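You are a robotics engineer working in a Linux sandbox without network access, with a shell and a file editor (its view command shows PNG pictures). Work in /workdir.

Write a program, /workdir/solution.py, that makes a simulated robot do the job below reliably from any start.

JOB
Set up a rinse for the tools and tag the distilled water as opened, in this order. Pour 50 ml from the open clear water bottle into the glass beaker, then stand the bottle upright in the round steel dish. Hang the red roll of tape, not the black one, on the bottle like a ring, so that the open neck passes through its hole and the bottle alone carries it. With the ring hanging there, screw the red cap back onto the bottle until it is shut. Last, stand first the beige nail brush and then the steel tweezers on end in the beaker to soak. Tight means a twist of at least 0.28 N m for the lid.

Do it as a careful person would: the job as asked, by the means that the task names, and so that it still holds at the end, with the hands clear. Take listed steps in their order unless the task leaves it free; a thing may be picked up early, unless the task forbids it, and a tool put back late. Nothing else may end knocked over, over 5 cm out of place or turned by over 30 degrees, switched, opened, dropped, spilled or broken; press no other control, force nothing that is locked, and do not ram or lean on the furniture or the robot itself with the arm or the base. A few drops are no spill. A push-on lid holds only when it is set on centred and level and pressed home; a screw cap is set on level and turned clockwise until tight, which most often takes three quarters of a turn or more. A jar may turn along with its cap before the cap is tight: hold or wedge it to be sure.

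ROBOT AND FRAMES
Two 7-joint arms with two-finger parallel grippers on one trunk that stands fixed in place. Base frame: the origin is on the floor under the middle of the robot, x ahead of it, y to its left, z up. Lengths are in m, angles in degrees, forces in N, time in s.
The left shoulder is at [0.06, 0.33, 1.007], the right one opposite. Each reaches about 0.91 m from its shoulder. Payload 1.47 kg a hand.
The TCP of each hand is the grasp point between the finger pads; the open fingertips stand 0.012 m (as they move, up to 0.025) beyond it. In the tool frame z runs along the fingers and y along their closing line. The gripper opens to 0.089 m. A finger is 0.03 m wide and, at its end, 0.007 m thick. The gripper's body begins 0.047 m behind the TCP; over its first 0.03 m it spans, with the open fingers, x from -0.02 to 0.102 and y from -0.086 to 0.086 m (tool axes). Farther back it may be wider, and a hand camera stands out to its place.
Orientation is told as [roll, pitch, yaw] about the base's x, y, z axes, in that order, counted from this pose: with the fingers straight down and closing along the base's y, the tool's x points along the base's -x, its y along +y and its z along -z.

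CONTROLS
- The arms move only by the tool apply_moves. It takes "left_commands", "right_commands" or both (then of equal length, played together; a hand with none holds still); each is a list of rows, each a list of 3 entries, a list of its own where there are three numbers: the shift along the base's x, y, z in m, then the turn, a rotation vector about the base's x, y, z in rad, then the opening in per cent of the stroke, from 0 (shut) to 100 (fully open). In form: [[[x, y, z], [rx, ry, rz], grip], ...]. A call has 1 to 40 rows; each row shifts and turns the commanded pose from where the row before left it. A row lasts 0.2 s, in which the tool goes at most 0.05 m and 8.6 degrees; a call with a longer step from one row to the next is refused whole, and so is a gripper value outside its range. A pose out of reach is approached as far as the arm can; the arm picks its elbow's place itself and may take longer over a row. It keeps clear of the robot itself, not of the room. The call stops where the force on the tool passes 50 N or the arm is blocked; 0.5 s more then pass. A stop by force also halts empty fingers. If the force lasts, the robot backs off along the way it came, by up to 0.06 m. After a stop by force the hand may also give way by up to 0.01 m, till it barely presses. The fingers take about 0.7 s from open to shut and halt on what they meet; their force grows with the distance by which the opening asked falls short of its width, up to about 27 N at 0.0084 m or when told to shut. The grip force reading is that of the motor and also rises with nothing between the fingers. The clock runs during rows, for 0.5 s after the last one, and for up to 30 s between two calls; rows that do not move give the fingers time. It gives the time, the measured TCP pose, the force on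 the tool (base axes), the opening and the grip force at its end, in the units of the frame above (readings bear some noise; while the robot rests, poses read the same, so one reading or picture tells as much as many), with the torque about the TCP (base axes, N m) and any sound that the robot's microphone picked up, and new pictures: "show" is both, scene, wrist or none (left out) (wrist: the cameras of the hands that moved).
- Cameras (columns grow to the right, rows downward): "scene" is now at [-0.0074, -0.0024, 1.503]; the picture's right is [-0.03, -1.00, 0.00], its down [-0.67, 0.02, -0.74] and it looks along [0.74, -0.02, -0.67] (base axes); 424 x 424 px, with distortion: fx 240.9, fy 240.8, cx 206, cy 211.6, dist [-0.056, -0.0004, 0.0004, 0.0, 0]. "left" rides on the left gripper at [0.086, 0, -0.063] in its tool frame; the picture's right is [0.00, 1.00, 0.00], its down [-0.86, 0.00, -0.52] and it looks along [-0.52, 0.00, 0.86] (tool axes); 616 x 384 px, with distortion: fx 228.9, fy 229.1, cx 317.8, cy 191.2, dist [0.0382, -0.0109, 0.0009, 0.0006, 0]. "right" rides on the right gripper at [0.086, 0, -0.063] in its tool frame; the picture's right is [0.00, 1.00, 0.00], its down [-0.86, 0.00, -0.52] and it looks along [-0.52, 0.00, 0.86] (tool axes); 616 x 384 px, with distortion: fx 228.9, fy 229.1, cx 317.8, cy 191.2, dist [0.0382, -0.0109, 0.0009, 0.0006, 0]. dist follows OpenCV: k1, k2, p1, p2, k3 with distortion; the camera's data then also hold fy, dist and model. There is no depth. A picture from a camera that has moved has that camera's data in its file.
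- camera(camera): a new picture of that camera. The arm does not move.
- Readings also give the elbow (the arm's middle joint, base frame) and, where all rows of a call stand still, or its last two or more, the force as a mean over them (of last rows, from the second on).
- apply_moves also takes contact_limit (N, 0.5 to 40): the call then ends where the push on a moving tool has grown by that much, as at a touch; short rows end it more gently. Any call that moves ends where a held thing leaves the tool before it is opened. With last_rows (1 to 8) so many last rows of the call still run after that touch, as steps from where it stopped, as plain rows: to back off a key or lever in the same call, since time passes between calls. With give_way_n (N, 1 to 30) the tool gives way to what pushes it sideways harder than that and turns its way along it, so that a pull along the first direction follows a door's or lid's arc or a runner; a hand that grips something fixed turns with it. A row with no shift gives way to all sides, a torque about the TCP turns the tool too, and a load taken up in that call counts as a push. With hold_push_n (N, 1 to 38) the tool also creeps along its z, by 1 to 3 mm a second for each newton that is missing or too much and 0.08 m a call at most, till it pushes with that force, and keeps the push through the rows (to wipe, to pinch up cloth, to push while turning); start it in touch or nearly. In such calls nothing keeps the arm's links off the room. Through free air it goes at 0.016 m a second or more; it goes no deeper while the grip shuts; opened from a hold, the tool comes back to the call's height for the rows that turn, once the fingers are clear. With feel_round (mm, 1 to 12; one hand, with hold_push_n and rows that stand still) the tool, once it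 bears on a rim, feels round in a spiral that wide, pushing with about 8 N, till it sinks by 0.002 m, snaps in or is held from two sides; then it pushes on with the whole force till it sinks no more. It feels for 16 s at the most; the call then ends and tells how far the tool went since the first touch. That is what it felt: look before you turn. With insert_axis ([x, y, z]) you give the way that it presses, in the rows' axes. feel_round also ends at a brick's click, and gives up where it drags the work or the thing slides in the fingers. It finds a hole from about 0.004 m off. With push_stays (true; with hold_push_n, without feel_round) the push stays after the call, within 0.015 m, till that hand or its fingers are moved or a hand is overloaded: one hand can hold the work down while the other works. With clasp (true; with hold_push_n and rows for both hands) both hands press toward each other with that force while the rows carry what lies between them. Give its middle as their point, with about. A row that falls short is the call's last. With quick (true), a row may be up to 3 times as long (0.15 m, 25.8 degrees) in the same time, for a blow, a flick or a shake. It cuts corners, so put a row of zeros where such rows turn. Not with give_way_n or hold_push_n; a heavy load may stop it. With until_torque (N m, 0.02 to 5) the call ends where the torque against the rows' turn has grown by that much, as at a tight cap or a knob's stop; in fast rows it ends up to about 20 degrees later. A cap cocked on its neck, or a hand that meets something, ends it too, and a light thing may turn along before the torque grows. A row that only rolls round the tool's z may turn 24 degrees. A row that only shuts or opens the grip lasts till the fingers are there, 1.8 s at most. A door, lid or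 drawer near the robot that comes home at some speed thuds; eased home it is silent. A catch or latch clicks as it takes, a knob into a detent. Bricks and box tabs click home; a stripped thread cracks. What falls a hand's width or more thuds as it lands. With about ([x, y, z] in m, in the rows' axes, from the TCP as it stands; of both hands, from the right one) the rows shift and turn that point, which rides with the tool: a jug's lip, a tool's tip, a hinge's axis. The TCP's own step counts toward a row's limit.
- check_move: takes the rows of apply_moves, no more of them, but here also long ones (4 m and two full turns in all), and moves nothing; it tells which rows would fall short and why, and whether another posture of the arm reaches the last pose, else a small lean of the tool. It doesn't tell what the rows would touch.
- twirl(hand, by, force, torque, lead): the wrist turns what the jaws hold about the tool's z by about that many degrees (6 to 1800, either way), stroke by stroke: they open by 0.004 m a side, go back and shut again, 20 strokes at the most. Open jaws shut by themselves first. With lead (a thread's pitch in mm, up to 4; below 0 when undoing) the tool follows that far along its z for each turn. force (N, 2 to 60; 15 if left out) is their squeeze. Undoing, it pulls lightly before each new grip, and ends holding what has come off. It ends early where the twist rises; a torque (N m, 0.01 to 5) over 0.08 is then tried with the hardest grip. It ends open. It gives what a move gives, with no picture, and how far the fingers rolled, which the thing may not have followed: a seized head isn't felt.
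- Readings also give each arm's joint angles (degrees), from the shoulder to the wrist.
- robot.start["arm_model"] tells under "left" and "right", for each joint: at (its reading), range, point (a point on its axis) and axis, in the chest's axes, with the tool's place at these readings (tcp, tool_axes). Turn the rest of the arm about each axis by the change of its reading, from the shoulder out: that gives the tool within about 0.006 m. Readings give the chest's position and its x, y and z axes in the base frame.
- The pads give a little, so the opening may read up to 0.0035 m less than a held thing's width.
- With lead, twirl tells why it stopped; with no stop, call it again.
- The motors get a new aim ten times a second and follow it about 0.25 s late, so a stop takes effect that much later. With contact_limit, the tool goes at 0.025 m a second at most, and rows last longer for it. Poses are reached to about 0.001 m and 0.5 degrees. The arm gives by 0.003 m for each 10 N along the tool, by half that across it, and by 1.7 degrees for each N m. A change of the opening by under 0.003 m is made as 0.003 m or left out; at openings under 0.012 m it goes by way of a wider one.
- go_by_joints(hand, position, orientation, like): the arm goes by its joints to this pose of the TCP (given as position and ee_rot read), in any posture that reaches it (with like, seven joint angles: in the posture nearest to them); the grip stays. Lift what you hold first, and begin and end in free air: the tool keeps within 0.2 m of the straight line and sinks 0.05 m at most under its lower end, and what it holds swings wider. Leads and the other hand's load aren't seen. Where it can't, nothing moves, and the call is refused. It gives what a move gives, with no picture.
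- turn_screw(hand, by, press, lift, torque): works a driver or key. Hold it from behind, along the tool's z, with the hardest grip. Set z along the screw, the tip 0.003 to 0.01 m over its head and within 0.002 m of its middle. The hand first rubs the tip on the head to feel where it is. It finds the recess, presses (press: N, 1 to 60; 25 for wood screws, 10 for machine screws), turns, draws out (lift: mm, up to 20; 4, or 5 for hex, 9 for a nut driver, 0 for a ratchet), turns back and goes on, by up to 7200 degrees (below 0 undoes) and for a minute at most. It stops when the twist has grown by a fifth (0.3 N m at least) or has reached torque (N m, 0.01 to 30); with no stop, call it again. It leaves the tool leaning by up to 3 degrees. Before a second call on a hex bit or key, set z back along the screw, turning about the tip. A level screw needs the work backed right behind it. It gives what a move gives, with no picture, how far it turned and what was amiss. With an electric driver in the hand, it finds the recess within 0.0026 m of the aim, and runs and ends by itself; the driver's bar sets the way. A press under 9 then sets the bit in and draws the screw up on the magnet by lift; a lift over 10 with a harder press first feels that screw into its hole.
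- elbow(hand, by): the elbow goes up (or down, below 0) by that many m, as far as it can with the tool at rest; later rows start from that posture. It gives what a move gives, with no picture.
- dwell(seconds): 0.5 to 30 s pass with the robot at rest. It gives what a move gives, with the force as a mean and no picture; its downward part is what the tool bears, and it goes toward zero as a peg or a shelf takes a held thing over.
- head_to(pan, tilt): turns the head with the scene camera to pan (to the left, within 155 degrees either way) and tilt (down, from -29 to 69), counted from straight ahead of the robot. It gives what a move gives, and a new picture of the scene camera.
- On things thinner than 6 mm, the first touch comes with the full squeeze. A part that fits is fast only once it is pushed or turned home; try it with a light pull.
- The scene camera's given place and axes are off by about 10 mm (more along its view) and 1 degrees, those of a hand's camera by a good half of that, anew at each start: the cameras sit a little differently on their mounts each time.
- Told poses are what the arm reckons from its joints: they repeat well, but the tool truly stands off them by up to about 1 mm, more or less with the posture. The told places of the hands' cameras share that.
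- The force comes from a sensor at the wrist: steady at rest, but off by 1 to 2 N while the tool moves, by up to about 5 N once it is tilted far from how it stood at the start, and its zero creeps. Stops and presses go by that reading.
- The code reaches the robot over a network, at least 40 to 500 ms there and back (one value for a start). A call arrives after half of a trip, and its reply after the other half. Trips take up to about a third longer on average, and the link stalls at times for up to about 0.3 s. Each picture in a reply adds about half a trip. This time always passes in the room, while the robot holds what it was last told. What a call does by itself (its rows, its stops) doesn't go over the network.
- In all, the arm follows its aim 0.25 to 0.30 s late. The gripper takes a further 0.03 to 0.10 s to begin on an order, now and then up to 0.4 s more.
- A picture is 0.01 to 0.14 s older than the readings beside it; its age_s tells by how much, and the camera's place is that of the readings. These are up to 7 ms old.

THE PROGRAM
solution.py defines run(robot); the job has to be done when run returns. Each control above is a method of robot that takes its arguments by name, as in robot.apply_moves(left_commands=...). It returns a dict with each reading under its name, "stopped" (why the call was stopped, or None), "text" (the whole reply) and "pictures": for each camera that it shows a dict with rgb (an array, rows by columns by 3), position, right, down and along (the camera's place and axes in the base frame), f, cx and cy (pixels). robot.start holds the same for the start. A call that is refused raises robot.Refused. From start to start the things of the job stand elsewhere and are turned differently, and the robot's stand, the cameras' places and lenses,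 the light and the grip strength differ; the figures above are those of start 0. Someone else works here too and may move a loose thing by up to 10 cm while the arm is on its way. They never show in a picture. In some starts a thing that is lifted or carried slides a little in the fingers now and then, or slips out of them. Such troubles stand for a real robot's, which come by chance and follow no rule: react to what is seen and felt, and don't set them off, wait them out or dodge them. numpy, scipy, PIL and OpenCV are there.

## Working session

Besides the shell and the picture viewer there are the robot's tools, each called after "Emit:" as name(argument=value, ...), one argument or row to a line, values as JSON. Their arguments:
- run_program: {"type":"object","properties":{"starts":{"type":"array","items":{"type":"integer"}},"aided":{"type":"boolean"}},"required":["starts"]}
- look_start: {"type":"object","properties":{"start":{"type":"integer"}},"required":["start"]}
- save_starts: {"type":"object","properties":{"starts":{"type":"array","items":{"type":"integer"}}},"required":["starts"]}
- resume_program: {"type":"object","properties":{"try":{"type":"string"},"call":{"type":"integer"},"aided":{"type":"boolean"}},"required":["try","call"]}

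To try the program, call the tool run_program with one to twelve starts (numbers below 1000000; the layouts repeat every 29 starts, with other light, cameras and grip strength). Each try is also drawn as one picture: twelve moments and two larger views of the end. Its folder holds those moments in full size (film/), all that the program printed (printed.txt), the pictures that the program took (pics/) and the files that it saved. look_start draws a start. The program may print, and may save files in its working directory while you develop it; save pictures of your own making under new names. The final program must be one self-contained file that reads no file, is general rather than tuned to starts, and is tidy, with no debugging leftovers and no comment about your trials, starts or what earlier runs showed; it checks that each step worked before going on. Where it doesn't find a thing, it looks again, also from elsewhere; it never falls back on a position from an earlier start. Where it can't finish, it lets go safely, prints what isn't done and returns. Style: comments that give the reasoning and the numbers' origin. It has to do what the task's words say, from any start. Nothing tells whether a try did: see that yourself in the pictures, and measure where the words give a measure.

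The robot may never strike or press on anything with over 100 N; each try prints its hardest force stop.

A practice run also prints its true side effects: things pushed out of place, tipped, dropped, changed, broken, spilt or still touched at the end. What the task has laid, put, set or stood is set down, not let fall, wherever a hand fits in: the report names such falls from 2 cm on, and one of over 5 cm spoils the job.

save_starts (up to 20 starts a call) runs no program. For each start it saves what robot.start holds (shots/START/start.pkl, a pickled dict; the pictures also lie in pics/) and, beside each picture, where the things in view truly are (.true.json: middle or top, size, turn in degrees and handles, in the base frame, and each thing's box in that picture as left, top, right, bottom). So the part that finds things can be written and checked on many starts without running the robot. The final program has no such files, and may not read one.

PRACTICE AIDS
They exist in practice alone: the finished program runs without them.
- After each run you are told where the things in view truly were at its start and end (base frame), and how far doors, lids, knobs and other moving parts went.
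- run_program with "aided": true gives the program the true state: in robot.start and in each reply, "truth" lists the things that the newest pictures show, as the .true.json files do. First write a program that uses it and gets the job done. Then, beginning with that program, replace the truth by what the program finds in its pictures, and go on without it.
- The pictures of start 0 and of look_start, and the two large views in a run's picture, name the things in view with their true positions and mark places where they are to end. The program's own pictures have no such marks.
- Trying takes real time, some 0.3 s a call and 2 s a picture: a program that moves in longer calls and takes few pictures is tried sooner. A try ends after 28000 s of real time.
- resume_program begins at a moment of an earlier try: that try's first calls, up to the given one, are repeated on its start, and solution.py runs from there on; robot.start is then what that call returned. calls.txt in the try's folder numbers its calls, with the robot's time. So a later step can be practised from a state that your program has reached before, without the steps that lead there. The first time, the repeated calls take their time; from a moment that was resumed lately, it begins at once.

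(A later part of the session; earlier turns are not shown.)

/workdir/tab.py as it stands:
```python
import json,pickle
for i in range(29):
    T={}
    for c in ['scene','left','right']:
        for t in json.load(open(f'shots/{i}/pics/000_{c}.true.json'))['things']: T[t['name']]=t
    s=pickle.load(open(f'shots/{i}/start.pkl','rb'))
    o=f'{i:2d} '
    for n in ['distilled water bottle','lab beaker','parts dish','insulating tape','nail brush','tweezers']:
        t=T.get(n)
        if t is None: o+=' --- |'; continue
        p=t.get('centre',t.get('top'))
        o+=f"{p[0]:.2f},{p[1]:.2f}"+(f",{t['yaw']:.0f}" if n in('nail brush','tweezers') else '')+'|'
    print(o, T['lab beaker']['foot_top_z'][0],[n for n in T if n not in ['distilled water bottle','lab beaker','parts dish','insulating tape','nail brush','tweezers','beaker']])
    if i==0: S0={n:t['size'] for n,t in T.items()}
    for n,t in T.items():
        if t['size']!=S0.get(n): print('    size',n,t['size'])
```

```bash
cd /workdir; cat dev/e5.py; cat dev/e4.py; cat dev/cal.py; cat dev/t6.py
```

```text
import os
def solve(k,p,R,n=25,prev=None):
    rng=np.random.default_rng(0); best=None
    for i in range(n):
        q=k.ik(np.asarray(p,float),R,prev if (i==0 and prev is not None) else rng.uniform(k.rng[:,0],k.rng[:,1])*0.7,n=40,margin=0.15)
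        if q is None: continue
        _,_,P,_=k.fk(q)
        if P[3,2]<1.0 or P[5,2]<0.85: continue
        c=np.abs(q-prev).max() if prev is not None else 0
        if best is None or c<best[0]: best=(c,q)
    return None if best is None else best[1]
def yawR(y): return rpy2R([0,0,y])
def run(robot):
    np.set_printoptions(precision=4,suppress=True,linewidth=150)
    mode=int(os.getcwd().split('start')[-1])//29
    b=Bot(robot); out=open('log.txt','w')
    def log(*a): print(*a,file=out,flush=True)
    def st(h,tag):
        r=b.last; log(tag,r['t'],r[h+'_position'],r[h+'_ft_force'],r[h+'_torque'],r[h+'_gripper_width'],r[h+'_finger_force'],np.degrees(b.q(h)).round(),r['stopped'],[l for l in r['text'].split('\n') if ': [' not in l and '_' not in l and not l.startswith('t:')])
    def look(c,*names):
        r=b.cam(c); log('  pic',c,[(t['name'],t.get('centre'),t.get('yaw'),t.get('tilt'),t.get('foot_top_z')) for t in r['truth'] if t['name'] in names])
    def go(h,p,R):
        q=solve(b.kin[h],p,R,prev=b.q(h)); t=b.last['t']; b.joints(h,p,R,like=np.degrees(q)); log('go',np.degrees(q).round(),np.degrees(b.q(h)).round(),round(b.last['t']-t,1))
    B=np.array([0.656,0.072,0.89]); D=np.array([0.665,0.22,0.904]); K=np.array([0.588,-0.233,0.754])
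    if mode in(0,1,3):
        b.move('left',[0.45,0.42,1.12],yawR(60))
        az=25; d=side_R(az)[:,2]
        b.joints('right',B-0.12*d+[0,0,0.15],side_R(az),like=[119.3, 19.7, -80.6, 133.0, -160.4, 43.2, -170])
        b.move('right',B-0.12*d,side_R(az))
        if mode==3:
            look('right'); b.move('right',B-0.06*d,side_R(az)); look('right')
        b.move('right',B,side_R(az),v=0.02); b.move('right',grip=0)
        b.move('right',B+[0,0,0.07],v=0.025)
    if mode==3:
        look('right')
        b.move('right',B+[0,0,0.13],v=0.03)
        Ru=side_R(10); z=Ru[:,2]; lipT=np.array([0.103,0.013,0])
        def pose(th):
            R=rv(z*np.radians(th))@Ru; return np.array([K[0],K[1],0.845+np.interp(th,[0,45,70,80,90],[0.27,0.19,0.06,0.035,0.022])])-0.005*Ru[:,1]-R@lipT,R
        b.move('right',*pose(0),v=0.035); b.move('right',*pose(45),v=0.035,w=7); p,R=pose(70)
        b.move('right',p-0.08*z+[0,0,0.05]+0.03*Ru[:,1],R,v=0.03,w=7); look('right')
        b.move('right',p,R,v=0.03); look('right')
        b.move('right',*pose(88),v=0.02,w=4); look('right'); look('scene')
        def scale(n):
            o=[]
            for i in range(n):
                b.last=r=robot.apply_moves(right_commands=[[[0,0,0],[0,0,0],0]]); o.append((r['t'],round((np.array(r['right_torque'])+np.cross(0.155*z,r['right_ft_force']))@np.cross([0,0,1],z)/0.155,2)))
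            log(o)
        scale(6)
        for th in (91,92,93,94): b.move('right',*pose(th),v=0.02,w=1); log(th); scale(4)
        look('right')
        b.move('right',*pose(88),v=0.02,w=3); scale(6); look('right')
        b.move('right',*pose(70),v=0.03,w=5); b.move('right',*pose(45),v=0.035,w=7); b.move('right',*pose(0),v=0.035,w=7)
        b.move('right',B+[0,0,0.13],side_R(25),v=0.035); b.move('right',B+[0,0,0.002],v=0.03); b.move('right',grip=100); b.move('right',B-0.1*d,v=0.03)
        b.move('right',[0.6,-0.1,1.08],side_R(0))
        go('left',[0.47,0.17,1.12],frame([0.2,-1,-0.5],[0,0,1])); look('left'); st('right','R'); b.move('right',grip=37); look('left')
        b.move('right',[0.6,-0.1,1.08],rv([np.pi/2,0,0])@side_R(0)); look('left'); st('right','R'); b.move('right',grip=100); look('left')
    if mode in(0,1):
        b.move('right',D+[0,0,0.06],side_R(42),v=0.035); b.move('right',D+[0,0,0.008],v=0.03)
        b.move('right',D-[0,0,0.01],v=0.003,contact_limit=2); st('right','down'); b.move('right',grip=100)
        d=side_R(42)[:,2]; b.move('right',D-0.11*d,v=0.03); b.move('right',D-0.13*d+[0,0,0.05]); look('right','distilled water bottle')
        N=np.array(truth(b.cam('right'))['distilled water bottle']['centre']); N[2]=1.007
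        ext={100:0.012,70:0.019,37:0.023}
        if mode==0:
            for g in (100,70,37,10):
                b.move('left',[0.545,0.42,0.785],yawR(30),grip=g); b.move('left',[0.545,0.42,0.75],v=0.002,contact_limit=2); st('left',f'touch {g}'); ext[g]=b.pose('left')[0][2]-0.75
                b.move('left',b.pose('left')[0]+[0,0,0.01])
            b.move('left',[0.545,0.42,0.85],grip=100)
        Tp=np.array([0.529,0.31,0.75+ext[70]+0.005])
        b.move('left',Tp+[0,0,0.08],yawR(90)); b.move('left',Tp,v=0.02); look('left'); b.move('left',grip=0); st('left','tape'); 
        b.move('left',Tp+[0,0,0.31]); look('left','insulating tape')
        off=np.array([0.0025,0,0])*mode; dz=Tp[2]-0.75
        b.move('left',N+[0,0,dz+0.04]+off); look('left'); b.move('left',N+[0,0,dz+0.005]+off); look('right','insulating tape')
        b.move('left',N+[0,0,dz-0.05]+off,v=0.002,contact_limit=2); st('left','ring down'); look('right','insulating tape','distilled water bottle'); look('left')
        b.move('left',grip=100); st('left','open'); b.move('left',N+[0,0,0.08]); look('right','insulating tape','distilled water bottle'); look('left')
        b.move('right',[0.45,-0.18,1.0],side_R(20))
        C=np.array([0.57,0.12,0.75+ext[37]+0.009])
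        b.move('left',C+[0,0,0.3],yawR(46),grip=65); b.move('left',C+[0,0,0.06]); look('left'); b.move('left',C,v=0.02); look('left'); b.move('left',grip=0); st('left','cap')
        b.move('left',C+[0,0,0.31]); look('left','lid'); dz=C[2]-0.75
        b.move('left',N+[0,0,dz+0.04]+off,yawR(120)); look('left')
        G=np.array([N[0],N[1],0.764+0.11])
        b.move('right',G-0.13*d+[0,0,0.07],side_R(42)); look('right','lid'); b.move('right',G-0.1*d); b.move('right',G,v=0.025); b.move('right',grip=0); st('right','hold'); look('left','distilled water bottle')
        b.move('left',N+[0,0,dz+0.004]+off); look('right')
        b.move('left',N+[0,0,dz-0.03]+off,v=0.001,contact_limit=3); st('left','cap down'); look('left','lid','distilled water bottle','insulating tape'); look('right')
        for i in range(2):
            b.last=robot.twirl(hand='left',by=720,force=25,torque=0.4,lead=3); st('left','twirl'); look('left','lid','distilled water bottle','insulating tape')
        b.move('left',grip=65); b.move('left',N+[0,0,0.1]); b.move('right',grip=100); b.move('right',G-0.11*d,v=0.03); b.move('right',G-0.08*d+[0,0,0.1]); look('right','lid','distilled water bottle','insulating tape')
    if mode==2:
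        b.move('left',[0.45,0.42,1.12],yawR(60)); Z=np.array([0,0,1.])
        u=np.array([np.cos(np.radians(32)),np.sin(np.radians(32)),0]); be=np.radians(50); R=frame(np.cos(be)*u-np.sin(be)*Z,u+Z)
        c=np.array([0.573,-0.352,0.772]); G=c-0.047*u; G[2]=0.781
        go('right',G+[0,0,0.25],R); b.move('right',G-0.08*R[:,2],grip=70); look('right'); b.move('right',G,v=0.02); look('right'); b.move('right',grip=0); st('right','brush'); look('right','nail brush')
        b.move('right',G+[0,0,0.25]); look('right','nail brush')
        w=np.array([np.cos(np.radians(120)),np.sin(np.radians(120)),0]); M=np.column_stack([-Z,w,np.cross(-Z,w)])@np.column_stack([u,Z,np.cross(u,Z)]).T
        foot=K+[0,0,0.0]; P=foot+M@(G-(c+0.0475*u)); R2=M@R
        go('right',P+[0,0,0.2],R2); b.move('right',P+[0,0,0.11],R2); look('right','nail brush','lab beaker')
        go('left',[0.55,0.05,1.1],frame([0.1,-0.4,-1],[0,1,0]) if 0 else frame([0.1,-1,-0.6],[0,0,1])); look('left')
        b.move('right',P+[0,0,0.025],v=0.015,contact_limit=3); st('right','in'); b.move('right',P-[0,0,0.003],v=0.002,contact_limit=2); st('right','in'); log(P); look('right','nail brush','lab beaker'); look('left')
        b.move('right',grip=47); st('right','open'); look('right','nail brush','lab beaker'); p,_=b.pose('right'); b.move('right',p+[0,0,0.04],v=0.01); b.move('right',p+[0,0,0.2],grip=100); look('right','nail brush','lab beaker')
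        u=-np.array([np.cos(np.radians(-3)),np.sin(np.radians(-3)),0]); R=frame(-Z,-u); c=np.array([0.646,-0.481,0.7545]); G=c-0.05*u; G[2]=0.75+0.025+0.002
        go('right',G+[0,0,0.25],R); b.move('right',G+[0,0,0.06],grip=35); look('right'); b.move('right',G+[0,0,0.004],v=0.02); look('right'); b.move('right',G,grip=20); b.move('right',grip=0); st('right','tw'); look('right','tweezers')
        b.move('right',G+[0,0,0.25]); look('right','tweezers')
        w=-np.array([np.cos(np.radians(10)),np.sin(np.radians(10)),0]); M=np.column_stack([-Z,w,np.cross(-Z,w)])@np.column_stack([u,Z,np.cross(u,Z)]).T
        P=K+[-0.022,-0.005,0]+M@(G-(c+0.06*u)); R2=M@R
        b.joints('right',P+[0,0,0.22],R2,like=[119.3, 19.7, -80.6, 133.0, -160.4, 43.2, -160]); b.move('right',P+[0,0,0.11],R2); look('right','tweezers','nail brush'); look('left')
        b.move('right',P-[0,0,0.003],v=0.005,contact_limit=2); st('right','in'); log(P); look('right','tweezers','nail brush','lab beaker'); look('left')
        b.move('right',grip=25); p,_=b.pose('right'); b.move('right',p-0.05*R2[:,2]+[0,0,0.01],v=0.015); b.move('right',p-0.08*R2[:,2]+[0,0,0.05],grip=100); look('right','tweezers','nail brush','lab beaker')
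def both(b,tg,**kw):
    D={}
    for h,(p,R) in tg.items():
        p0,Rc=b.pose(h); D[h]=(np.asarray(p)-p0,logR(R@Rc.T))
    n=int(max(np.ceil(max(np.linalg.norm(d)/0.04,np.degrees(np.linalg.norm(r))/7)) for d,r in D.values()))
    b.last=b.r.apply_moves(**{h+'_commands':[[(d/n).tolist(),(r/n).tolist(),b.grip[h]]]*n+[[[0,0,0],[0,0,0],b.grip[h]]]*2 for h,(d,r) in D.items()},**kw)
    return b.last
def survey(b,LOG):
    V={'right':[([0.52,-0.08,1.10],[0,0,5]),([0.58,-0.16,1.08],[-22,0,-10]),([0.55,-0.34,1.07],[0,0,-45]),([0.56,-0.30,1.10],[18,25,-25])],
       'left':[([0.54,0.42,1.07],[0,0,50]),([0.56,0.34,1.10],[-18,25,30]),([0.58,0.20,1.08],[22,0,15]),([0.52,0.14,1.10],[0,0,0])]}
    LOG.append(b.last)
    for i in range(4):
        LOG.append(both(b,{h:(V[h][i][0],rpy2R(V[h][i][1])) for h in V},show='wrist'))
def run(robot):
    b=Bot(robot); LOG=[]
    survey(b,LOG)
    pickle.dump(LOG,open('log.pkl','wb'))
from xlib import *
from scipy.optimize import least_squares
from scipy.sparse.csgraph import connected_components
from scipy.sparse import coo_matrix
import sys,glob
def axes(p): return np.column_stack([p['right'],p['down'],p['along']])
def norm_pts(pic,uv):
    K=np.array([[pic['f'],0,pic['cx']],[0,pic['fy'],pic['cy']],[0,0,1]])
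    n=cv2.undistortPointsIter(np.asarray(uv,float).reshape(-1,1,2),K,np.array(pic['dist'],float),None,None,(3,20,1e-6)).reshape(-1,2)
    return np.c_[n,np.ones(len(n))]
def tracks(pics):
    sift=cv2.SIFT_create(1500,contrastThreshold=0.02,enable_precise_upscale=True); F=[]
    for p in pics:
        k,d=sift.detectAndCompute(cv2.cvtColor(p['rgb'],cv2.COLOR_RGB2GRAY),None)
        n=norm_pts(p,[x.pt for x in k]); d=np.sqrt(d/d.sum(1,keepdims=True)).astype(np.float32)
        sz=np.array([x.size for x in k]); ok=sz<12
        F.append((n[ok],d[ok]))
    off=np.cumsum([0]+[len(f[0]) for f in F]); E=[]
    for i in range(len(pics)):
        for j in range(i):
            S=F[i][1]@F[j][1].T; b=S.argmax(1); s1=S.max(1); mut=S.argmax(0)[b]==np.arange(len(b))
            S[np.arange(len(b)),b]=-1; s2=S.max(1)
            a=np.nonzero(mut&((1-s1)<0.64*(1-s2)))[0]; b=b[a]
            u=F[i][0][a]@axes(pics[i]).T; v=F[j][0][b]@axes(pics[j]).T
            o1,o2=pics[i]['position'],pics[j]['position']
            n=np.cross(u,v); nn=(n*n).sum(1); t1=(np.cross(o2-o1,v)*n).sum(1)/nn; t2=(np.cross(o2-o1,u)*n).sum(1)/nn
            P1=o1+u*t1[:,None]; P2=o2+v*t2[:,None]
            ok=(t1>0.15)&(t2>0.15)&(np.linalg.norm(P1-P2,axis=1)<0.025)&(P1[:,2]>0.69)&(P1[:,2]<0.95)&(t1<0.8)&(t2<0.8)
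            E+=list(zip(a[ok]+off[i],b[ok]+off[j]))
    E=np.array(E); N=off[-1]
    _,lab=connected_components(coo_matrix((np.ones(len(E)),(E[:,0],E[:,1])),(N,N)),directed=False)
    view=np.repeat(np.arange(len(pics)),np.diff(off)); n=np.vstack([f[0] for f in F])
    cnt=np.bincount(lab); nv=np.bincount(np.unique(np.c_[lab,view],axis=0)[:,0],minlength=len(cnt))
    ok=(cnt[lab]>=2)&(cnt[lab]==nv[lab])
    return np.unique(lab[ok],return_inverse=True)[1],view[ok],n[ok]
def solve(pics,cam,trk,view,n,extra=0,nuis=None):
    A0=np.array([axes(p) for p in pics]); O0=np.array([p['position'] for p in pics]); cam=np.array(cam); nv=len(pics)
    def geom(x):
        c=x[:12].reshape(2,6)[cam]
        if nuis: c=c+x[14:].reshape(nv,6)
        return O0+np.einsum('vij,vj->vi',A0,c[:,:3]),A0@Rot.from_rotvec(c[:,3:]).as_matrix()
    def res(x,w):
        O,A=geom(x); m=n.copy(); m[:,:2]*=(1+x[12:14][cam[view]])[:,None]
        d=np.einsum('oij,oj->oi',A[view],m); d/=np.linalg.norm(d,axis=1,keepdims=True)
        M=(np.eye(3)-d[:,:,None]*d[:,None,:])*w[:,None,None]; nt=trk.max()+1
        H=np.zeros((nt,3,3)); g=np.zeros((nt,3)); np.add.at(H,trk,M); np.add.at(g,trk,np.einsum('oij,oj->oi',M,O[view]))
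        P=np.linalg.solve(H+1e-9*np.eye(3),g[...,None])[...,0]
        L=np.einsum('oij,oi->oj',A[view],P[trk]-O[view])
        return (L[:,:2]/L[:,2:]-m[:,:2])*229,P,L[:,2]
    sig=np.r_[np.tile([.004]*3+[.008]*3,2),[0.02 if extra else 1e-6]*2]
    if nuis: sig=np.r_[sig,np.tile([nuis[0]]*3+[nuis[1]]*3,nv)]
    x=np.zeros(len(sig)); w=np.ones(len(trk)); rw=np.ones(len(trk))
    for s in [4,2,1,.6,.4,.4,.4]:
        r,P,z=res(x,w); rw=1/(1+(r*r).sum(1)/s**2)**(1 if s>0.5 else 2); w=rw/np.maximum(z,.1)**2*0.16+1e-6
        r,P,z=res(x,w)
        J=np.stack([((res(x+0.01*sig*e,w)[0]-r)*np.sqrt(rw)[:,None]).ravel()/0.01 for e in np.eye(len(x))],1)/0.3
        H=J.T@J+np.eye(len(x))
        x=x-sig*np.linalg.solve(H,J.T@(r*np.sqrt(rw)[:,None]).ravel()/0.3+x/sig)
    r,P,z=res(x,w)
    return x,r,P,np.sqrt(np.diag(np.linalg.inv(H)))*sig
if __name__=='__main__':
    np.set_printoptions(precision=2,suppress=True,linewidth=170); OUT={}
    for f in sorted(glob.glob('../runs/006*/log.pkl')):
        L=pickle.load(open(f,'rb')); pics=[r['pictures'][h] for r in L for h in('left','right')]; cam=[0,1]*len(L)
        t=time.time(); trk,view,n=tracks(pics); t1=time.time()-t
        for kw in [{},dict(nuis=(0.0004,0.0007)),dict(nuis=(0.0004,0.0007),extra=1)]:
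            x,r,P,sd=solve(pics,cam,trk,view,n,**kw)
            e=np.linalg.norm(r,axis=1); good=(np.bincount(trk,e>0.6)==0)&(np.bincount(trk)>=3); z=P[good,2]; h=np.histogram(z,np.arange(0.735,0.765,0.001)); 
            sc=np.tile([1000]*3+[57.3]*3,2)
            print(f[-10:-8],len(trk),f'{t1:.1f}s med {np.median(e):.2f}',x[:12]*sc,x[12:14]*100,h[1][h[0].argmax()].round(3))
            OUT[f,len(kw)]=x
        if f.endswith('29/log.pkl'): print(sd[:12]*sc,sd[12:14]*100)
    pickle.dump(OUT,open('calout.pkl','wb'))
from cal import *
from scipy.ndimage import map_coordinates
np.set_printoptions(precision=2,suppress=True,linewidth=170)
OUT=pickle.load(open('calout.pkl','rb'))
def model(m):
    Y,Zb,Xc,Za,Yd,sk=m; S=[]
    for sg in(-1,1):
        S+=[([0.009,sg*Y,Zb+sk],[-0.009,sg*Y,Zb-sk]),([Xc,sg*Y,0.002],[Xc,sg*Y,-0.018]),([0.015,sg*0.047,Za],[0.015,sg*0.0495,Za]),([0.015,sg*Yd,0.004],[0.015,sg*Yd,-0.003])]
    return np.array(S)
def mounted(pic,x):
    pic=dict(pic); A=axes(pic); pic['position']=pic['position']+A@x[:3]; pic['right'],pic['down'],pic['along']=(A@rv(x[3:])).T; return pic
m0=np.array([0.0445,0.008,-0.015,0.0075,0.051,0]); D=[]; NP=[8,10,3,5]*2
for (f,k),X in OUT.items():
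    if k!=1: continue
    L=pickle.load(open(f,'rb'))
    for i,h in enumerate(('left','right')):
        x=X[:12].reshape(2,6)[i]; g=np.max([r['pictures'][h]['rgb'].astype(float).mean(2) for r in L],0)
        p,R=np.array(L[1][h+'_position']),rpy2R(L[1][h+'_ee_rot']); pic=dict(L[1]['pictures'][h])
        pic['position']=R.T@(pic['position']-p)
        for a in('right','down','along'): pic[a]=R.T@pic[a]
        if not D: print(pic['position']*1000,axes(pic)*100)
        pts=[]
        for j,(a,b) in enumerate(model(m0)):
            uv=project(mounted(pic,x),np.linspace(a,b,NP[j])); t=unit(uv[-1]-uv[0]); n=np.array([t[1],-t[0]])
            c=project(mounted(pic,x),[[0,np.sign(a[1])*0.047,-0.004]])[0]
            if (uv.mean(0)-c)@n<0: n=-n
            s=np.arange(-7,7.01,0.25); Q=uv[:,None]+s[None,:,None]*n; v=map_coordinates(g,[Q[...,1],Q[...,0]],order=1)
            d=v[:,6:]-v[:,:-6]; o=[]
            for row,vv in zip(d,v):
                k0=np.argmax(row>0.5*row.max()); k1=k0+np.argmax(row[k0:k0+10]); w=np.clip(row[max(k1-6,0):k1+7]-0.4*row[k1],0,None); o.append(w@s[3:-3][max(k1-6,0):k1+7]/w.sum())
            pts.append(uv+np.array(o)[:,None]*n)
        D.append((pic,x,pts))
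def res(m,pic,x,pts):
    r=[]
    for (a,b),q in zip(model(m),pts):
        uv=project(mounted(pic,x),np.linspace(a,b,len(q))); t=unit(uv[-1]-uv[0]); r.append((q-uv)@[t[1],-t[0]]/np.sqrt(len(q)))
    return np.concatenate(r)
sig=np.array([.0007,.0008,.0012,.001,.001,.001])
def f(v):
    m=m0+v[:6]*0.001; d=v[6:].reshape(-1,6)
    return np.concatenate([res(m,p,x+dd*sig,q)/0.2 for (p,x,q),dd in zip(D,d)]+[d.ravel(),v[:6]/3])
o=least_squares(f,np.zeros(6+6*len(D)),loss='soft_l1',max_nfev=8); m=m0+o.x[:6]*0.001; print(m*1000)
d=o.x[6:].reshape(-1,6)*sig; print('mean',d.mean(0)*1000,'sd',d.std(0)*1000)
r=np.array([[np.sqrt(len(a))*a.mean() for a in np.split(res(m,p,x+dd,q),np.cumsum(NP)[:-1])] for (p,x,q),dd in zip(D,d)]); print(r.mean(0),r.std(0))
r=np.array([[np.sqrt(len(a))*a.mean() for a in np.split(res(m,p,x,q),np.cumsum(NP)[:-1])] for (p,x,q),dd in zip(D,d)]); print(r.mean(0),r.std(0))
```

```bash
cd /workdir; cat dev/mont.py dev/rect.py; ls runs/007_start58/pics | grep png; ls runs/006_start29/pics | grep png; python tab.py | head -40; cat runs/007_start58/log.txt
```

```text
import sys
from PIL import Image, ImageDraw
# usage: mont.py out cols scale files...   (file may be name:x0,y0,x1,y1)
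out,cols,sc=sys.argv[1],int(sys.argv[2]),float(sys.argv[3])
ims=[]
for f in sys.argv[4:]:
    n,_,c=f.partition(':'); im=Image.open(n).convert('RGB')
    if c: im=im.crop(tuple(map(int,c.split(','))))
    im=im.resize((int(im.width*sc),int(im.height*sc)),Image.LANCZOS)
    ImageDraw.Draw(im).text((2,2),'/'.join(n.replace('pics/','').split('/')[-2:])[:-4],fill=(255,255,0)); ims.append(im)
w=max(i.width for i in ims);h=max(i.height for i in ims)
W=Image.new('RGB',(w*cols,h*((len(ims)+cols-1)//cols)))
for k,i in enumerate(ims): W.paste(i,(w*(k%cols),h*(k//cols)))
W.save(out)
from xlib import *
def rectify(pic,o,ex,ey,xr,yr,res):
    xs=np.arange(xr[0],xr[1],res); ys=np.arange(yr[1],yr[0],-res)
    X,Y=np.meshgrid(xs,ys); P=np.asarray(o)+X.reshape(-1,1)*ex+Y.reshape(-1,1)*ey
    uv=project(pic,P).astype(np.float32).reshape(*X.shape,2)
    return cv2.remap(pic['rgb'],uv[...,0],uv[...,1],cv2.INTER_CUBIC)
def grid(im,xr,yr,res,step=0.01):
    im=im.copy()
    for x in np.arange(np.ceil(xr[0]/step)*step,xr[1],step):
        u=int(round((x-xr[0])/res)); cv2.line(im,(u,0),(u,8),(255,255,0)); cv2.putText(im,f'{x*1000:.0f}',(u-6,20),0,0.33,(255,255,0))
        for y in np.arange(np.ceil(yr[0]/step)*step,yr[1],step):
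            v=int(round((yr[1]-y)/res)); cv2.circle(im,(u,v),1,(0,0,255),-1)
    for y in np.arange(np.ceil(yr[0]/step)*step,yr[1],step):
        v=int(round((yr[1]-y)/res)); cv2.putText(im,f'{y*1000:.0f}',(0,v+3),0,0.33,(255,255,0))
    return im
def save(ims,path):
    h=max(i.shape[0] for i in ims)
    cv2.imwrite(path,np.hstack([np.pad(i,((0,h-i.shape[0]),(0,4),(0,0))) for i in ims])[:,:,::-1])
000_left.png
000_right.png
000_scene.png
005_right.png
007_right.png
010_right.png
012_right.png
016_right.png
018_left.png
022_right.png
023_left.png
025_right.png
029_right.png
033_right.png
035_right.png
038_right.png
041_right.png
045_right.png
046_left.png
049_right.png
050_left.png
054_right.png
000_left.png
000_right.png
000_scene.png
001_left.png
001_right.png
002_left.png
002_right.png
004_left.png
004_right.png
005_left.png
005_right.png
 0 0.66,0.07|0.59,-0.23|0.67,0.22|0.53,0.31|0.57,-0.35,-148|0.65,-0.48,177| 0.75 []
 1 0.54,-0.08|0.54,-0.20|0.67,0.22|0.72,0.36|0.57,-0.40,-165|0.66,-0.29,-27| 0.75 []
 2 0.65,0.02|0.64,-0.09|0.59,0.23|0.68,0.44|0.53,-0.07,-10|0.54,-0.34,126| 0.75 []
 3 0.57,-0.06|0.73,-0.37|0.67,0.17|0.56,0.29|0.69,-0.51,111|0.54,-0.18,47| 0.75 ['lid']
    size lid [0.035, 0.035, 0.022]
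 4 0.56,-0.03|0.64,0.09|0.58,0.28|0.64,0.55|0.59,-0.45,150|0.59,-0.33,59| 0.75 []
 5 0.59,-0.03|0.61,-0.19|0.67,0.17|0.68,0.32|0.71,-0.28,-81|0.60,-0.11,-161| 0.75 []
 6 0.56,-0.01|0.72,-0.22|0.67,0.22|0.66,0.35|0.69,-0.47,56|0.61,-0.32,74| 0.75 ['lid']
    size lid [0.035, 0.035, 0.022]
 7 0.69,0.06|0.55,-0.05|0.67,0.22|0.63,0.56|0.60,-0.19,47|0.56,-0.50,53| 0.75 []
 8 0.68,0.04|0.64,-0.09|0.57,0.27|0.54,0.56|0.68,-0.35,-157|0.55,-0.35,-175| 0.75 ['lid', 'steel parts dish']
    size lid [0.035, 0.035, 0.022]
    size steel parts dish [0.15, 0.146, 0.042]
 9 0.62,-0.03|0.70,-0.13|0.63,0.21|0.75,0.38|0.73,-0.51,-160|0.61,-0.50,120| 0.75 []
10 0.65,-0.04|0.69,-0.26|0.61,0.17|0.51,0.52|0.50,-0.36,159|0.48,-0.11,-100| 0.75 []
11 0.64,0.01|0.71,-0.28|0.67,0.22|0.53,0.46|0.61,-0.35,-85|0.62,-0.14,-90| 0.75 ['lid']
    size lid [0.035, 0.035, 0.022]
12 0.63,0.01|0.69,-0.10|0.67,0.27|0.64,0.42|0.53,-0.09,72|0.56,-0.23,94| 0.75 []
13 0.71,0.02|0.68,-0.15|0.67,0.22|0.58,0.34|0.58,-0.40,-17|0.58,-0.12,-81| 0.75 ['lid']
    size lid [0.035, 0.035, 0.022]
14 0.64,0.10|0.53,0.07|0.67,0.27|0.53,0.36|0.65,-0.32,36|0.69,-0.01,0| 0.75 []
15 0.71,0.03|0.54,-0.04|0.59,0.36|0.54,0.63|0.72,-0.27,19|0.56,-0.22,17| 0.75 ['lid']
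    size lid [0.035, 0.035, 0.022]
16 0.63,-0.03|0.69,-0.25|0.67,0.22|0.61,0.56|0.62,-0.46,40|0.53,-0.26,88| 0.75 []
17 0.60,-0.01|0.72,-0.14|0.67,0.22|0.53,0.35|0.74,-0.32,-20|0.69,-0.43,-155| 0.75 []
18 0.69,0.10|0.72,-0.10|0.57,0.29|0.55,0.44|0.71,-0.31,-45|0.56,-0.36,-67| 0.75 []
19 0.60,-0.01|0.63,-0.13|0.60,0.28|0.54,0.48|0.73,-0.11,116|0.55,-0.46,-164| 0.75 ['lid']
    size lid [0.035, 0.035, 0.022]
20 0.71,-0.00|0.60,-0.22|0.60,0.30|0.53,0.51|0.72,-0.21,-109|0.59,-0.05,64| 0.75 []
21 0.67,-0.10|0.62,-0.20|0.58,0.29|0.59,0.57|0.49,-0.15,147|0.49,-0.31,84| 0.75 []
22 0.48,-0.03|0.55,-0.28|0.61,0.17|0.57,0.31|0.54,-0.43,109|0.52,-0.15,25| 0.75 ['lid']
    size lid [0.035, 0.035, 0.022]
23 0.69,0.04|0.55,-0.28|0.58,0.28|0.72,0.37|0.66,-0.15,68|0.69,-0.05,165| 0.75 ['lid']
    size lid [0.035, 0.035, 0.022]
24 0.51,0.02|0.54,-0.13|0.61,0.22|0.49,0.37|0.65,-0.19,-45|0.63,-0.36,-20| 0.75 ['lid']
    size lid [0.035, 0.035, 0.022]
25 0.57,0.05|0.54,-0.08|0.61,0.36|0.53,0.59|0.70,-0.25,-38|0.55,-0.34,31| 0.75 ['lid']
    size lid [0.035, 0.035, 0.022]
26 0.58,-0.11|0.77,-0.35|0.63,0.22|0.71,0.51|0.72,-0.48,88|0.60,-0.37,-56| 0.75 []
27 0.67,0.02|0.72,-0.23|0.60,0.32|0.73,0.46|0.59,-0.37,97|0.70,-0.33,160| 0.75 []
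go [ 15. -21. -27. 138.  32.  35. -67.] [ 15. -21. -27. 138.  32.  36. -67.] 2.6
  pic right []
  pic right []
brush 11.1 [0.5333, -0.3762, 0.7803] [0.4, -0.8, 1.0] [0.04, 0.12, 0.1] 0.036 20.7 [  31.   20.  -43.  139.  104.   38. -133.] None []
  pic right [('nail brush', [0.573, -0.352, 0.767], -149.0, 0, [0.75, 0.784])]
  pic right [('nail brush', [0.572, -0.353, 1.018], -149.0, 0, [1.0, 1.035])]
go [ 75.  10. -49. 107. -46.  70. -75.] [ 72.  10. -45. 107. -46.  71. -74.] 3.2
  pic right [('lab beaker', [0.59, -0.234, 0.797], 161.0, 0, [0.75, 0.845]), ('nail brush', [0.592, -0.24, 0.912], 124.0, 95, [0.863, 0.96])]
go [117. -60. -78. 116. -17.  39. -50.] [117. -60. -78. 116. -16.  39. -51.] 3.0
  pic left []
in 25.7 [0.5836, -0.2248, 0.8738] [0.2, -0.8, -1.0] [0.04, 0.07, 0.05] 0.036 20.8 [ 66.  26. -42. 117. -45.  49. -61.] None []
in 28.4 [0.5836, -0.2246, 0.8588] [0.6, -1.2, -0.4] [0.01, 0.07, 0.05] 0.036 20.7 [ 66.  28. -42. 118. -45.  48. -60.] stopped in row 10 (right hand): the force on the tool changed by as much as was asked; the commanded pose now lies on the row's line, as far along as the tool got ["stopped in row 10 (right hand): the force on the tool changed by as much as was asked; the commanded pose now lies on the row's line, as far along as the tool got"]
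[ 0.5835 -0.2252  0.8485]
  pic right [('lab beaker', [0.59, -0.234, 0.797], 160.0, 0, [0.75, 0.845]), ('nail brush', [0.592, -0.239, 0.812], 124.0, 95, [0.763, 0.861])]
  pic left []
open 30.1 [0.5836, -0.2248, 0.8592] [0.6, -2.1, 0.7] [0.0, 0.04, 0.04] 0.0419 0.0 [ 66.  28. -42. 118. -45.  48. -60.] None []
  pic right [('lab beaker', [0.59, -0.234, 0.798], 160.0, 0, [0.75, 0.845]), ('nail brush', [0.594, -0.241, 0.802], 94.0, 90, [0.754, 0.849])]
  pic right [('lab beaker', [0.59, -0.234, 0.797], 160.0, 0, [0.75, 0.845]), ('nail brush', [0.594, -0.241, 0.801], -55.0, 90, [0.754, 0.849])]
go [ -1.  46. -30.  44.  21.  94. -18.] [ -1.  46. -29.  44.  20.  94. -18.] 2.9
  pic right []
  pic right []
tw 43.3 [0.6956, -0.4835, 0.7772] [-0.1, 0.0, 0.1] [0.0, 0.0, 0.0] 0.0048 19.6 [  4.  52. -26.  77.  25.  57. -24.] None []
  pic right [('tweezers', [0.646, -0.481, 0.754], 177.0, 0, [0.75, 0.759])]
  pic right [('tweezers', [0.646, -0.481, 1.005], 177.0, 0, [1.0, 1.01])]
  pic right [('nail brush', [0.594, -0.241, 0.801], -55.0, 90, [0.754, 0.849]), ('tweezers', [0.567, -0.237, 0.921], 33.0, 91, [0.861, 0.981])]
  pic left []
in 58.2 [0.5438, -0.2417, 0.8665] [0.4, -1.8, 2.1] [-0.07, 0.11, 0.33] 0.0045 19.4 [ 70.  84. -54. 147.  28. -92.  66.] stopped in row 23 (right hand): the force on the tool changed by as much as was asked; the commanded pose now lies on the row's line, as far along as the tool got ["stopped in row 23 (right hand): the force on the tool changed by as much as was asked; the commanded pose now lies on the row's line, as far along as the tool got"]
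[ 0.5438 -0.2419  0.864 ]
  pic right [('lab beaker', [0.59, -0.234, 0.797], 160.0, 0, [0.75, 0.845]), ('nail brush', [0.594, -0.241, 0.802], 0.0, 90, [0.754, 0.849]), ('tweezers', [0.567, -0.237, 0.814], 68.0, 90, [0.754, 0.874])]
  pic left []
  pic right [('lab beaker', [0.59, -0.234, 0.797], 160.0, 0, [0.75, 0.845]), ('nail brush', [0.594, -0.241, 0.801], -58.0, 90, [0.754, 0.849]), ('tweezers', [0.563, -0.237, 0.814], 9.0, 94, [0.754, 0.874])]
```

View /workdir/start0/pics/000_scene.png

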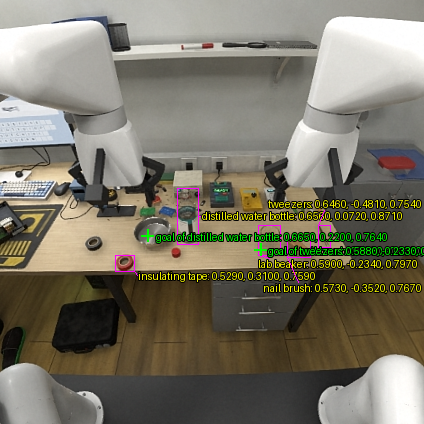

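```bash
cd /workdir; P=runs/006_start29/pics; python dev/mont.py v/a.png 2 1 $P/001_left.png $P/001_right.png $P/002_left.png $P/002_right.png $P/004_left.png $P/004_right.png $P/005_left.png $P/005_right.png; P=runs/007_start58/pics; python dev/mont.py v/b.png 3 0.8 $P/005_right.png $P/007_right.png $P/012_right.png $P/016_right.png $P/018_left.png $P/022_right.png $P/023_left.png $P/029_right.png $P/033_right.png $P/035_right.png $P/041_right.png $P/045_right.png $P/049_right.png $P/050_left.png $P/054_right.png
```

```text
(no output)
```

View /workdir/v/a.png

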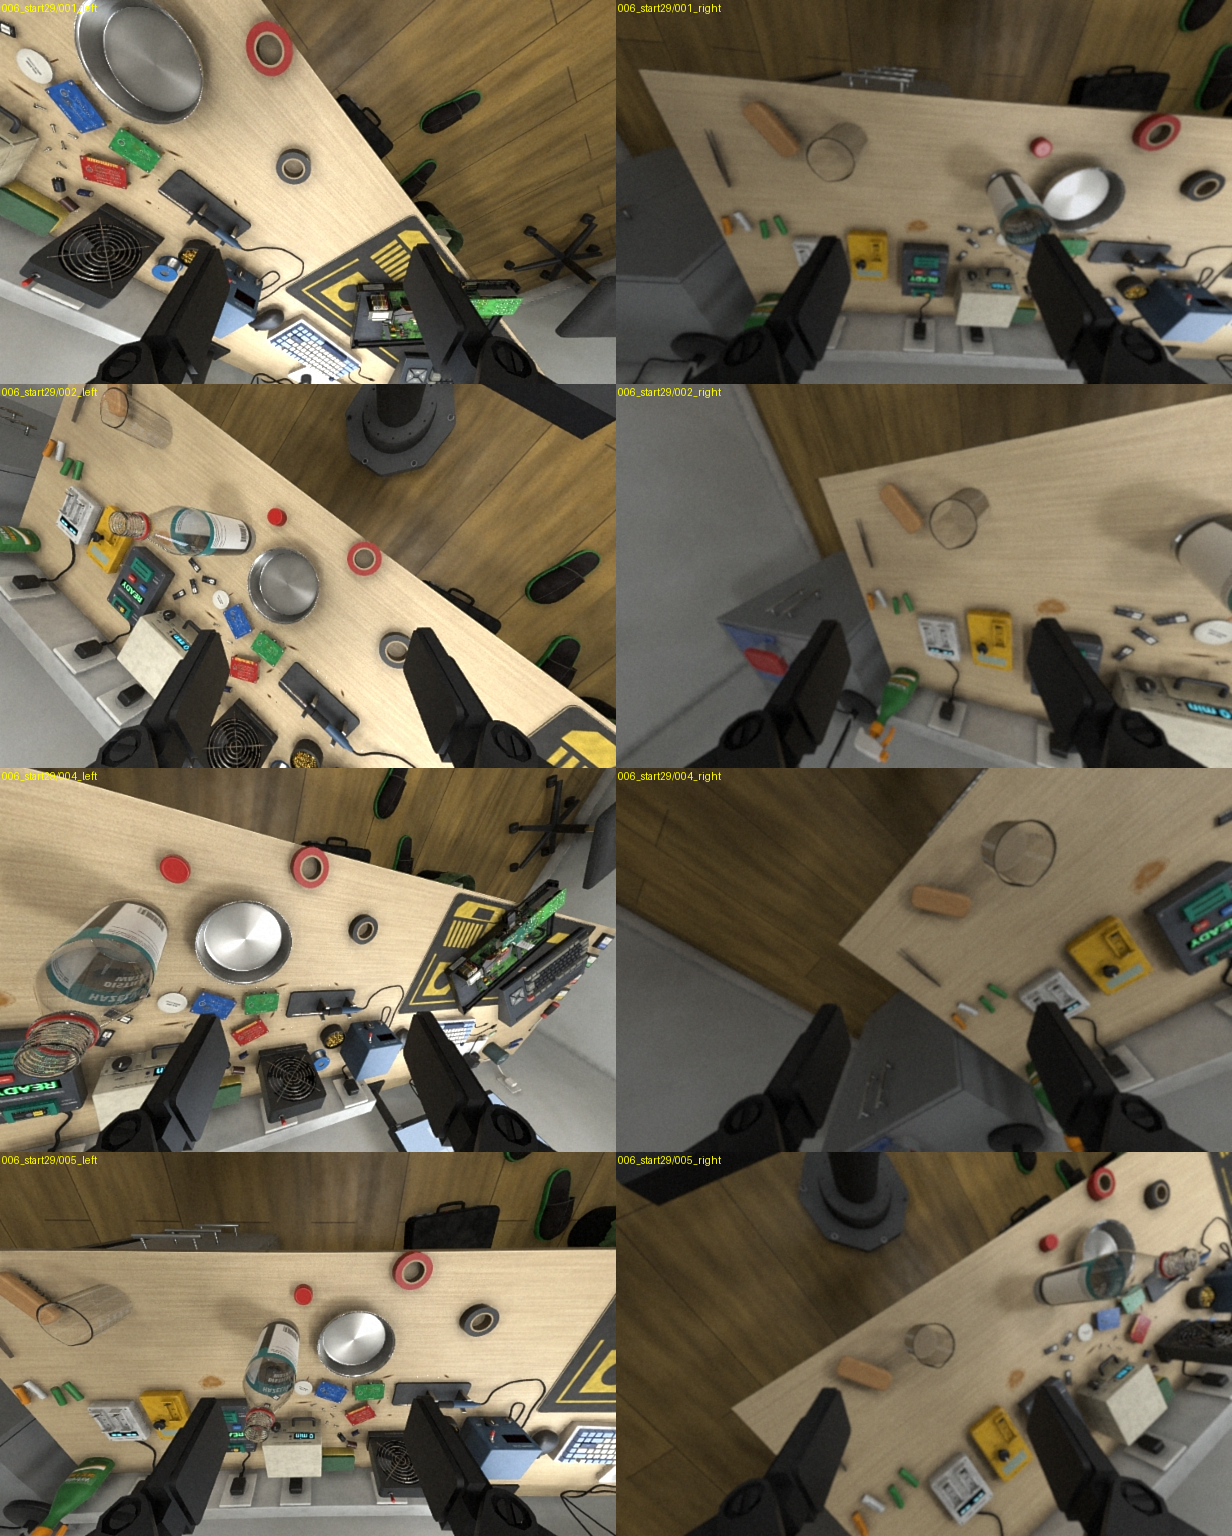

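View /workdir/v/b.png

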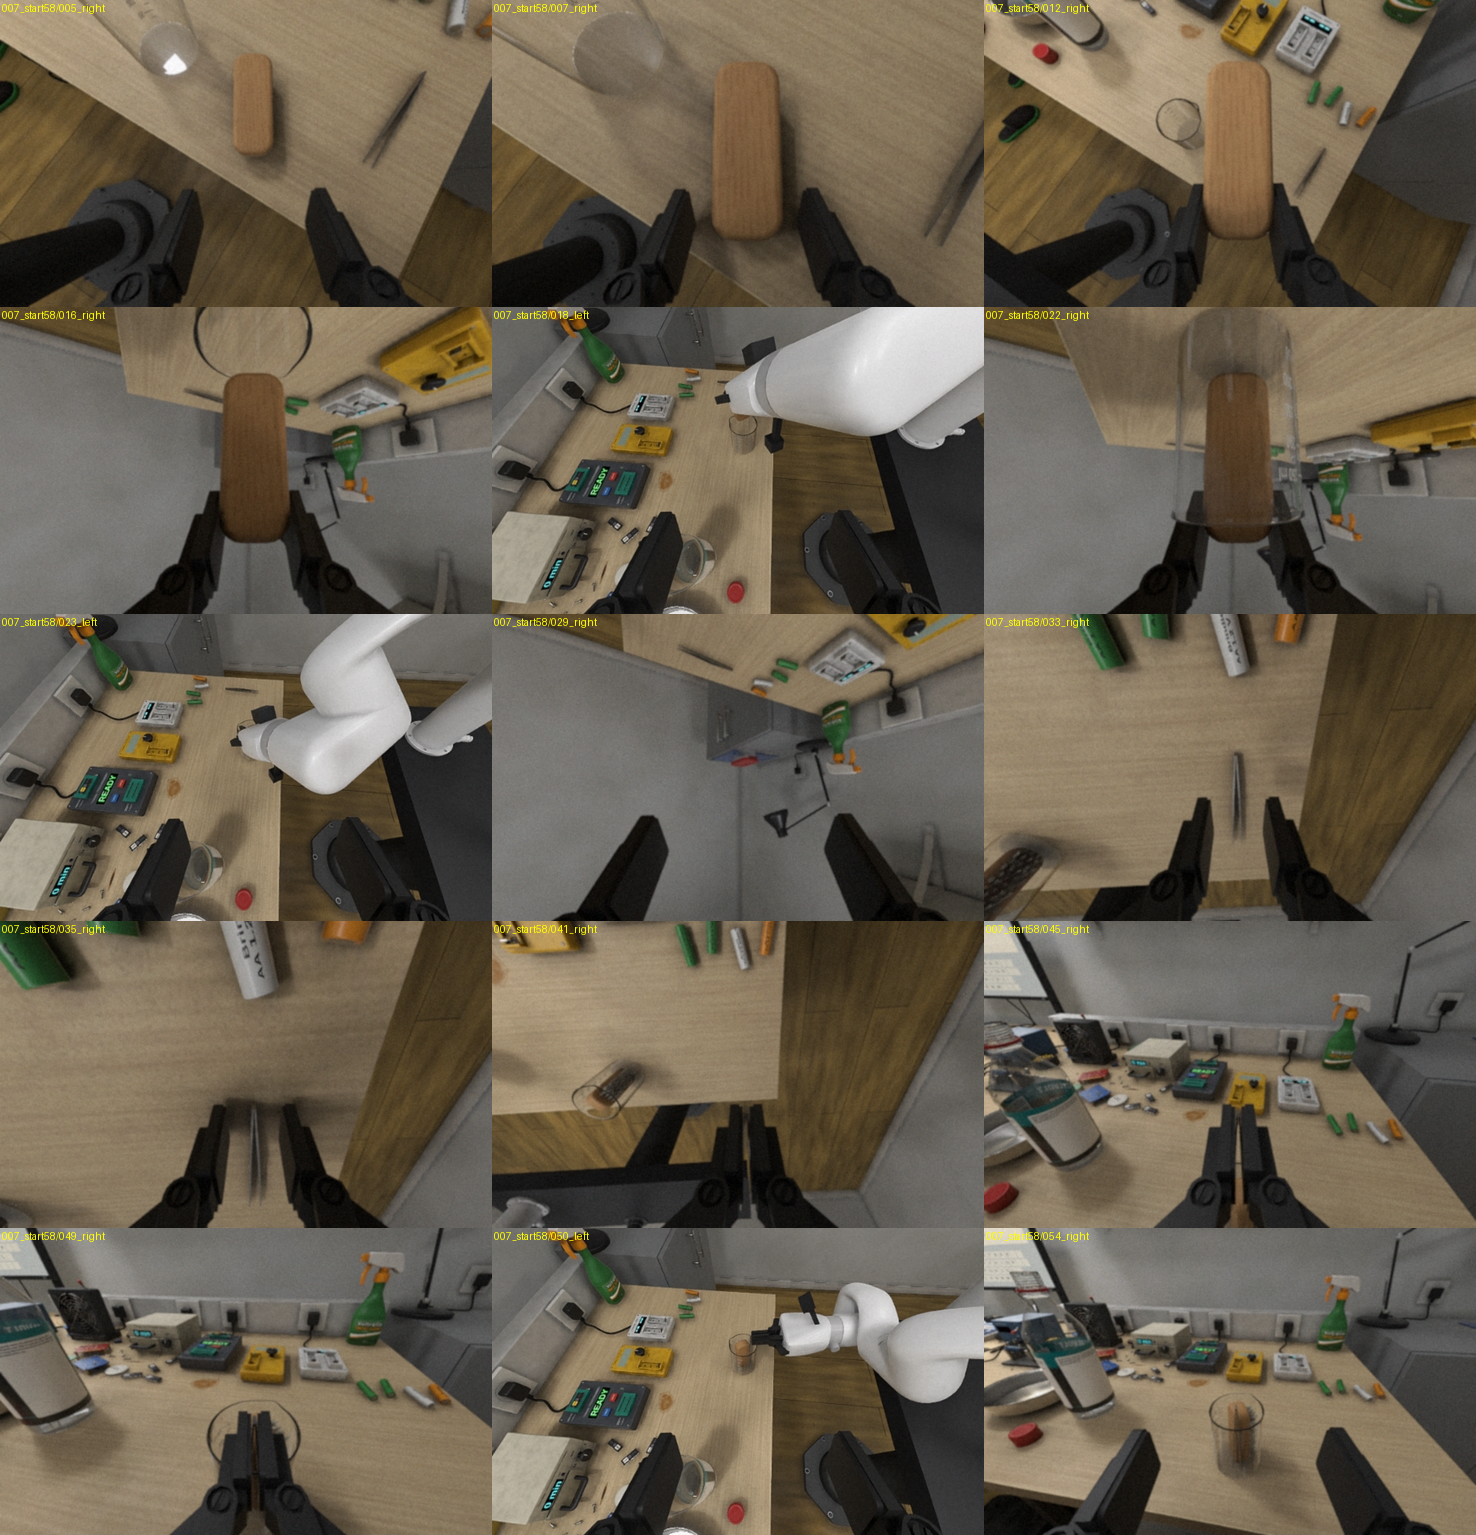

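```bash
cd /workdir; P=runs/007_start87/pics; ls $P | grep png | tr '\n' ' '; cat runs/007_start87/log.txt | cut -c1-260; python dev/mont.py v/a.png 3 0.8 $(ls $P/0[0-9][0-9]_*.png | grep -v 000_)
```

```text
000_left.png 000_right.png 000_scene.png 005_right.png 007_right.png 012_right.png 018_right.png 021_right.png 023_right.png 024_scene.png 055_right.png 064_right.png 077_left.png 079_left.png 082_left.png 084_left.png   pic right []
  pic right []
  pic right []
  pic right []
  pic right []
  pic right []
  pic scene []
[(26.8, np.float64(2.38)), (27.7, np.float64(2.33)), (28.6, np.float64(2.31)), (29.5, np.float64(2.37)), (30.4, np.float64(2.33)), (31.2, np.float64(2.47))]
91
[(33.6, np.float64(2.36)), (34.5, np.float64(2.36)), (35.4, np.float64(2.36)), (36.2, np.float64(2.33))]
92
[(38.2, np.float64(2.43)), (39.1, np.float64(2.39)), (39.9, np.float64(2.39)), (40.8, np.float64(2.38))]
93
[(42.6, np.float64(2.17)), (43.5, np.float64(2.11)), (44.4, np.float64(2.05)), (45.2, np.float64(2.1))]
94
[(47.0, np.float64(1.96)), (47.9, np.float64(1.96)), (48.8, np.float64(1.9)), (49.6, np.float64(1.9))]
  pic right []
[(51.9, np.float64(1.8)), (52.7, np.float64(1.76)), (53.6, np.float64(1.87)), (54.5, np.float64(1.8)), (55.4, np.float64(1.79)), (56.2, np.float64(1.8))]
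  pic right []
go [ 67. -44. -55. 135.  30.  47. -83.] [ 67. -44. -55. 135.  31.  47. -84.] 2.0
  pic left []
R 72.3 [0.6003, -0.1002, 1.08] [0.3, -0.5, -0.3] [-0.03, -0.03, 0.09] 0.0888 0.1 [ 116.   53.  -98.  124. -148.   15. -158.] None []
  pic left []
  pic left []
R 77.3 [0.5997, -0.1001, 1.0799] [0.1, -0.8, 0.1] [-0.03, 0.02, 0.12] 0.0329 0.0 [ 128.   20. -100.  130. -134.   36. -108.] None []
  pic left []
```

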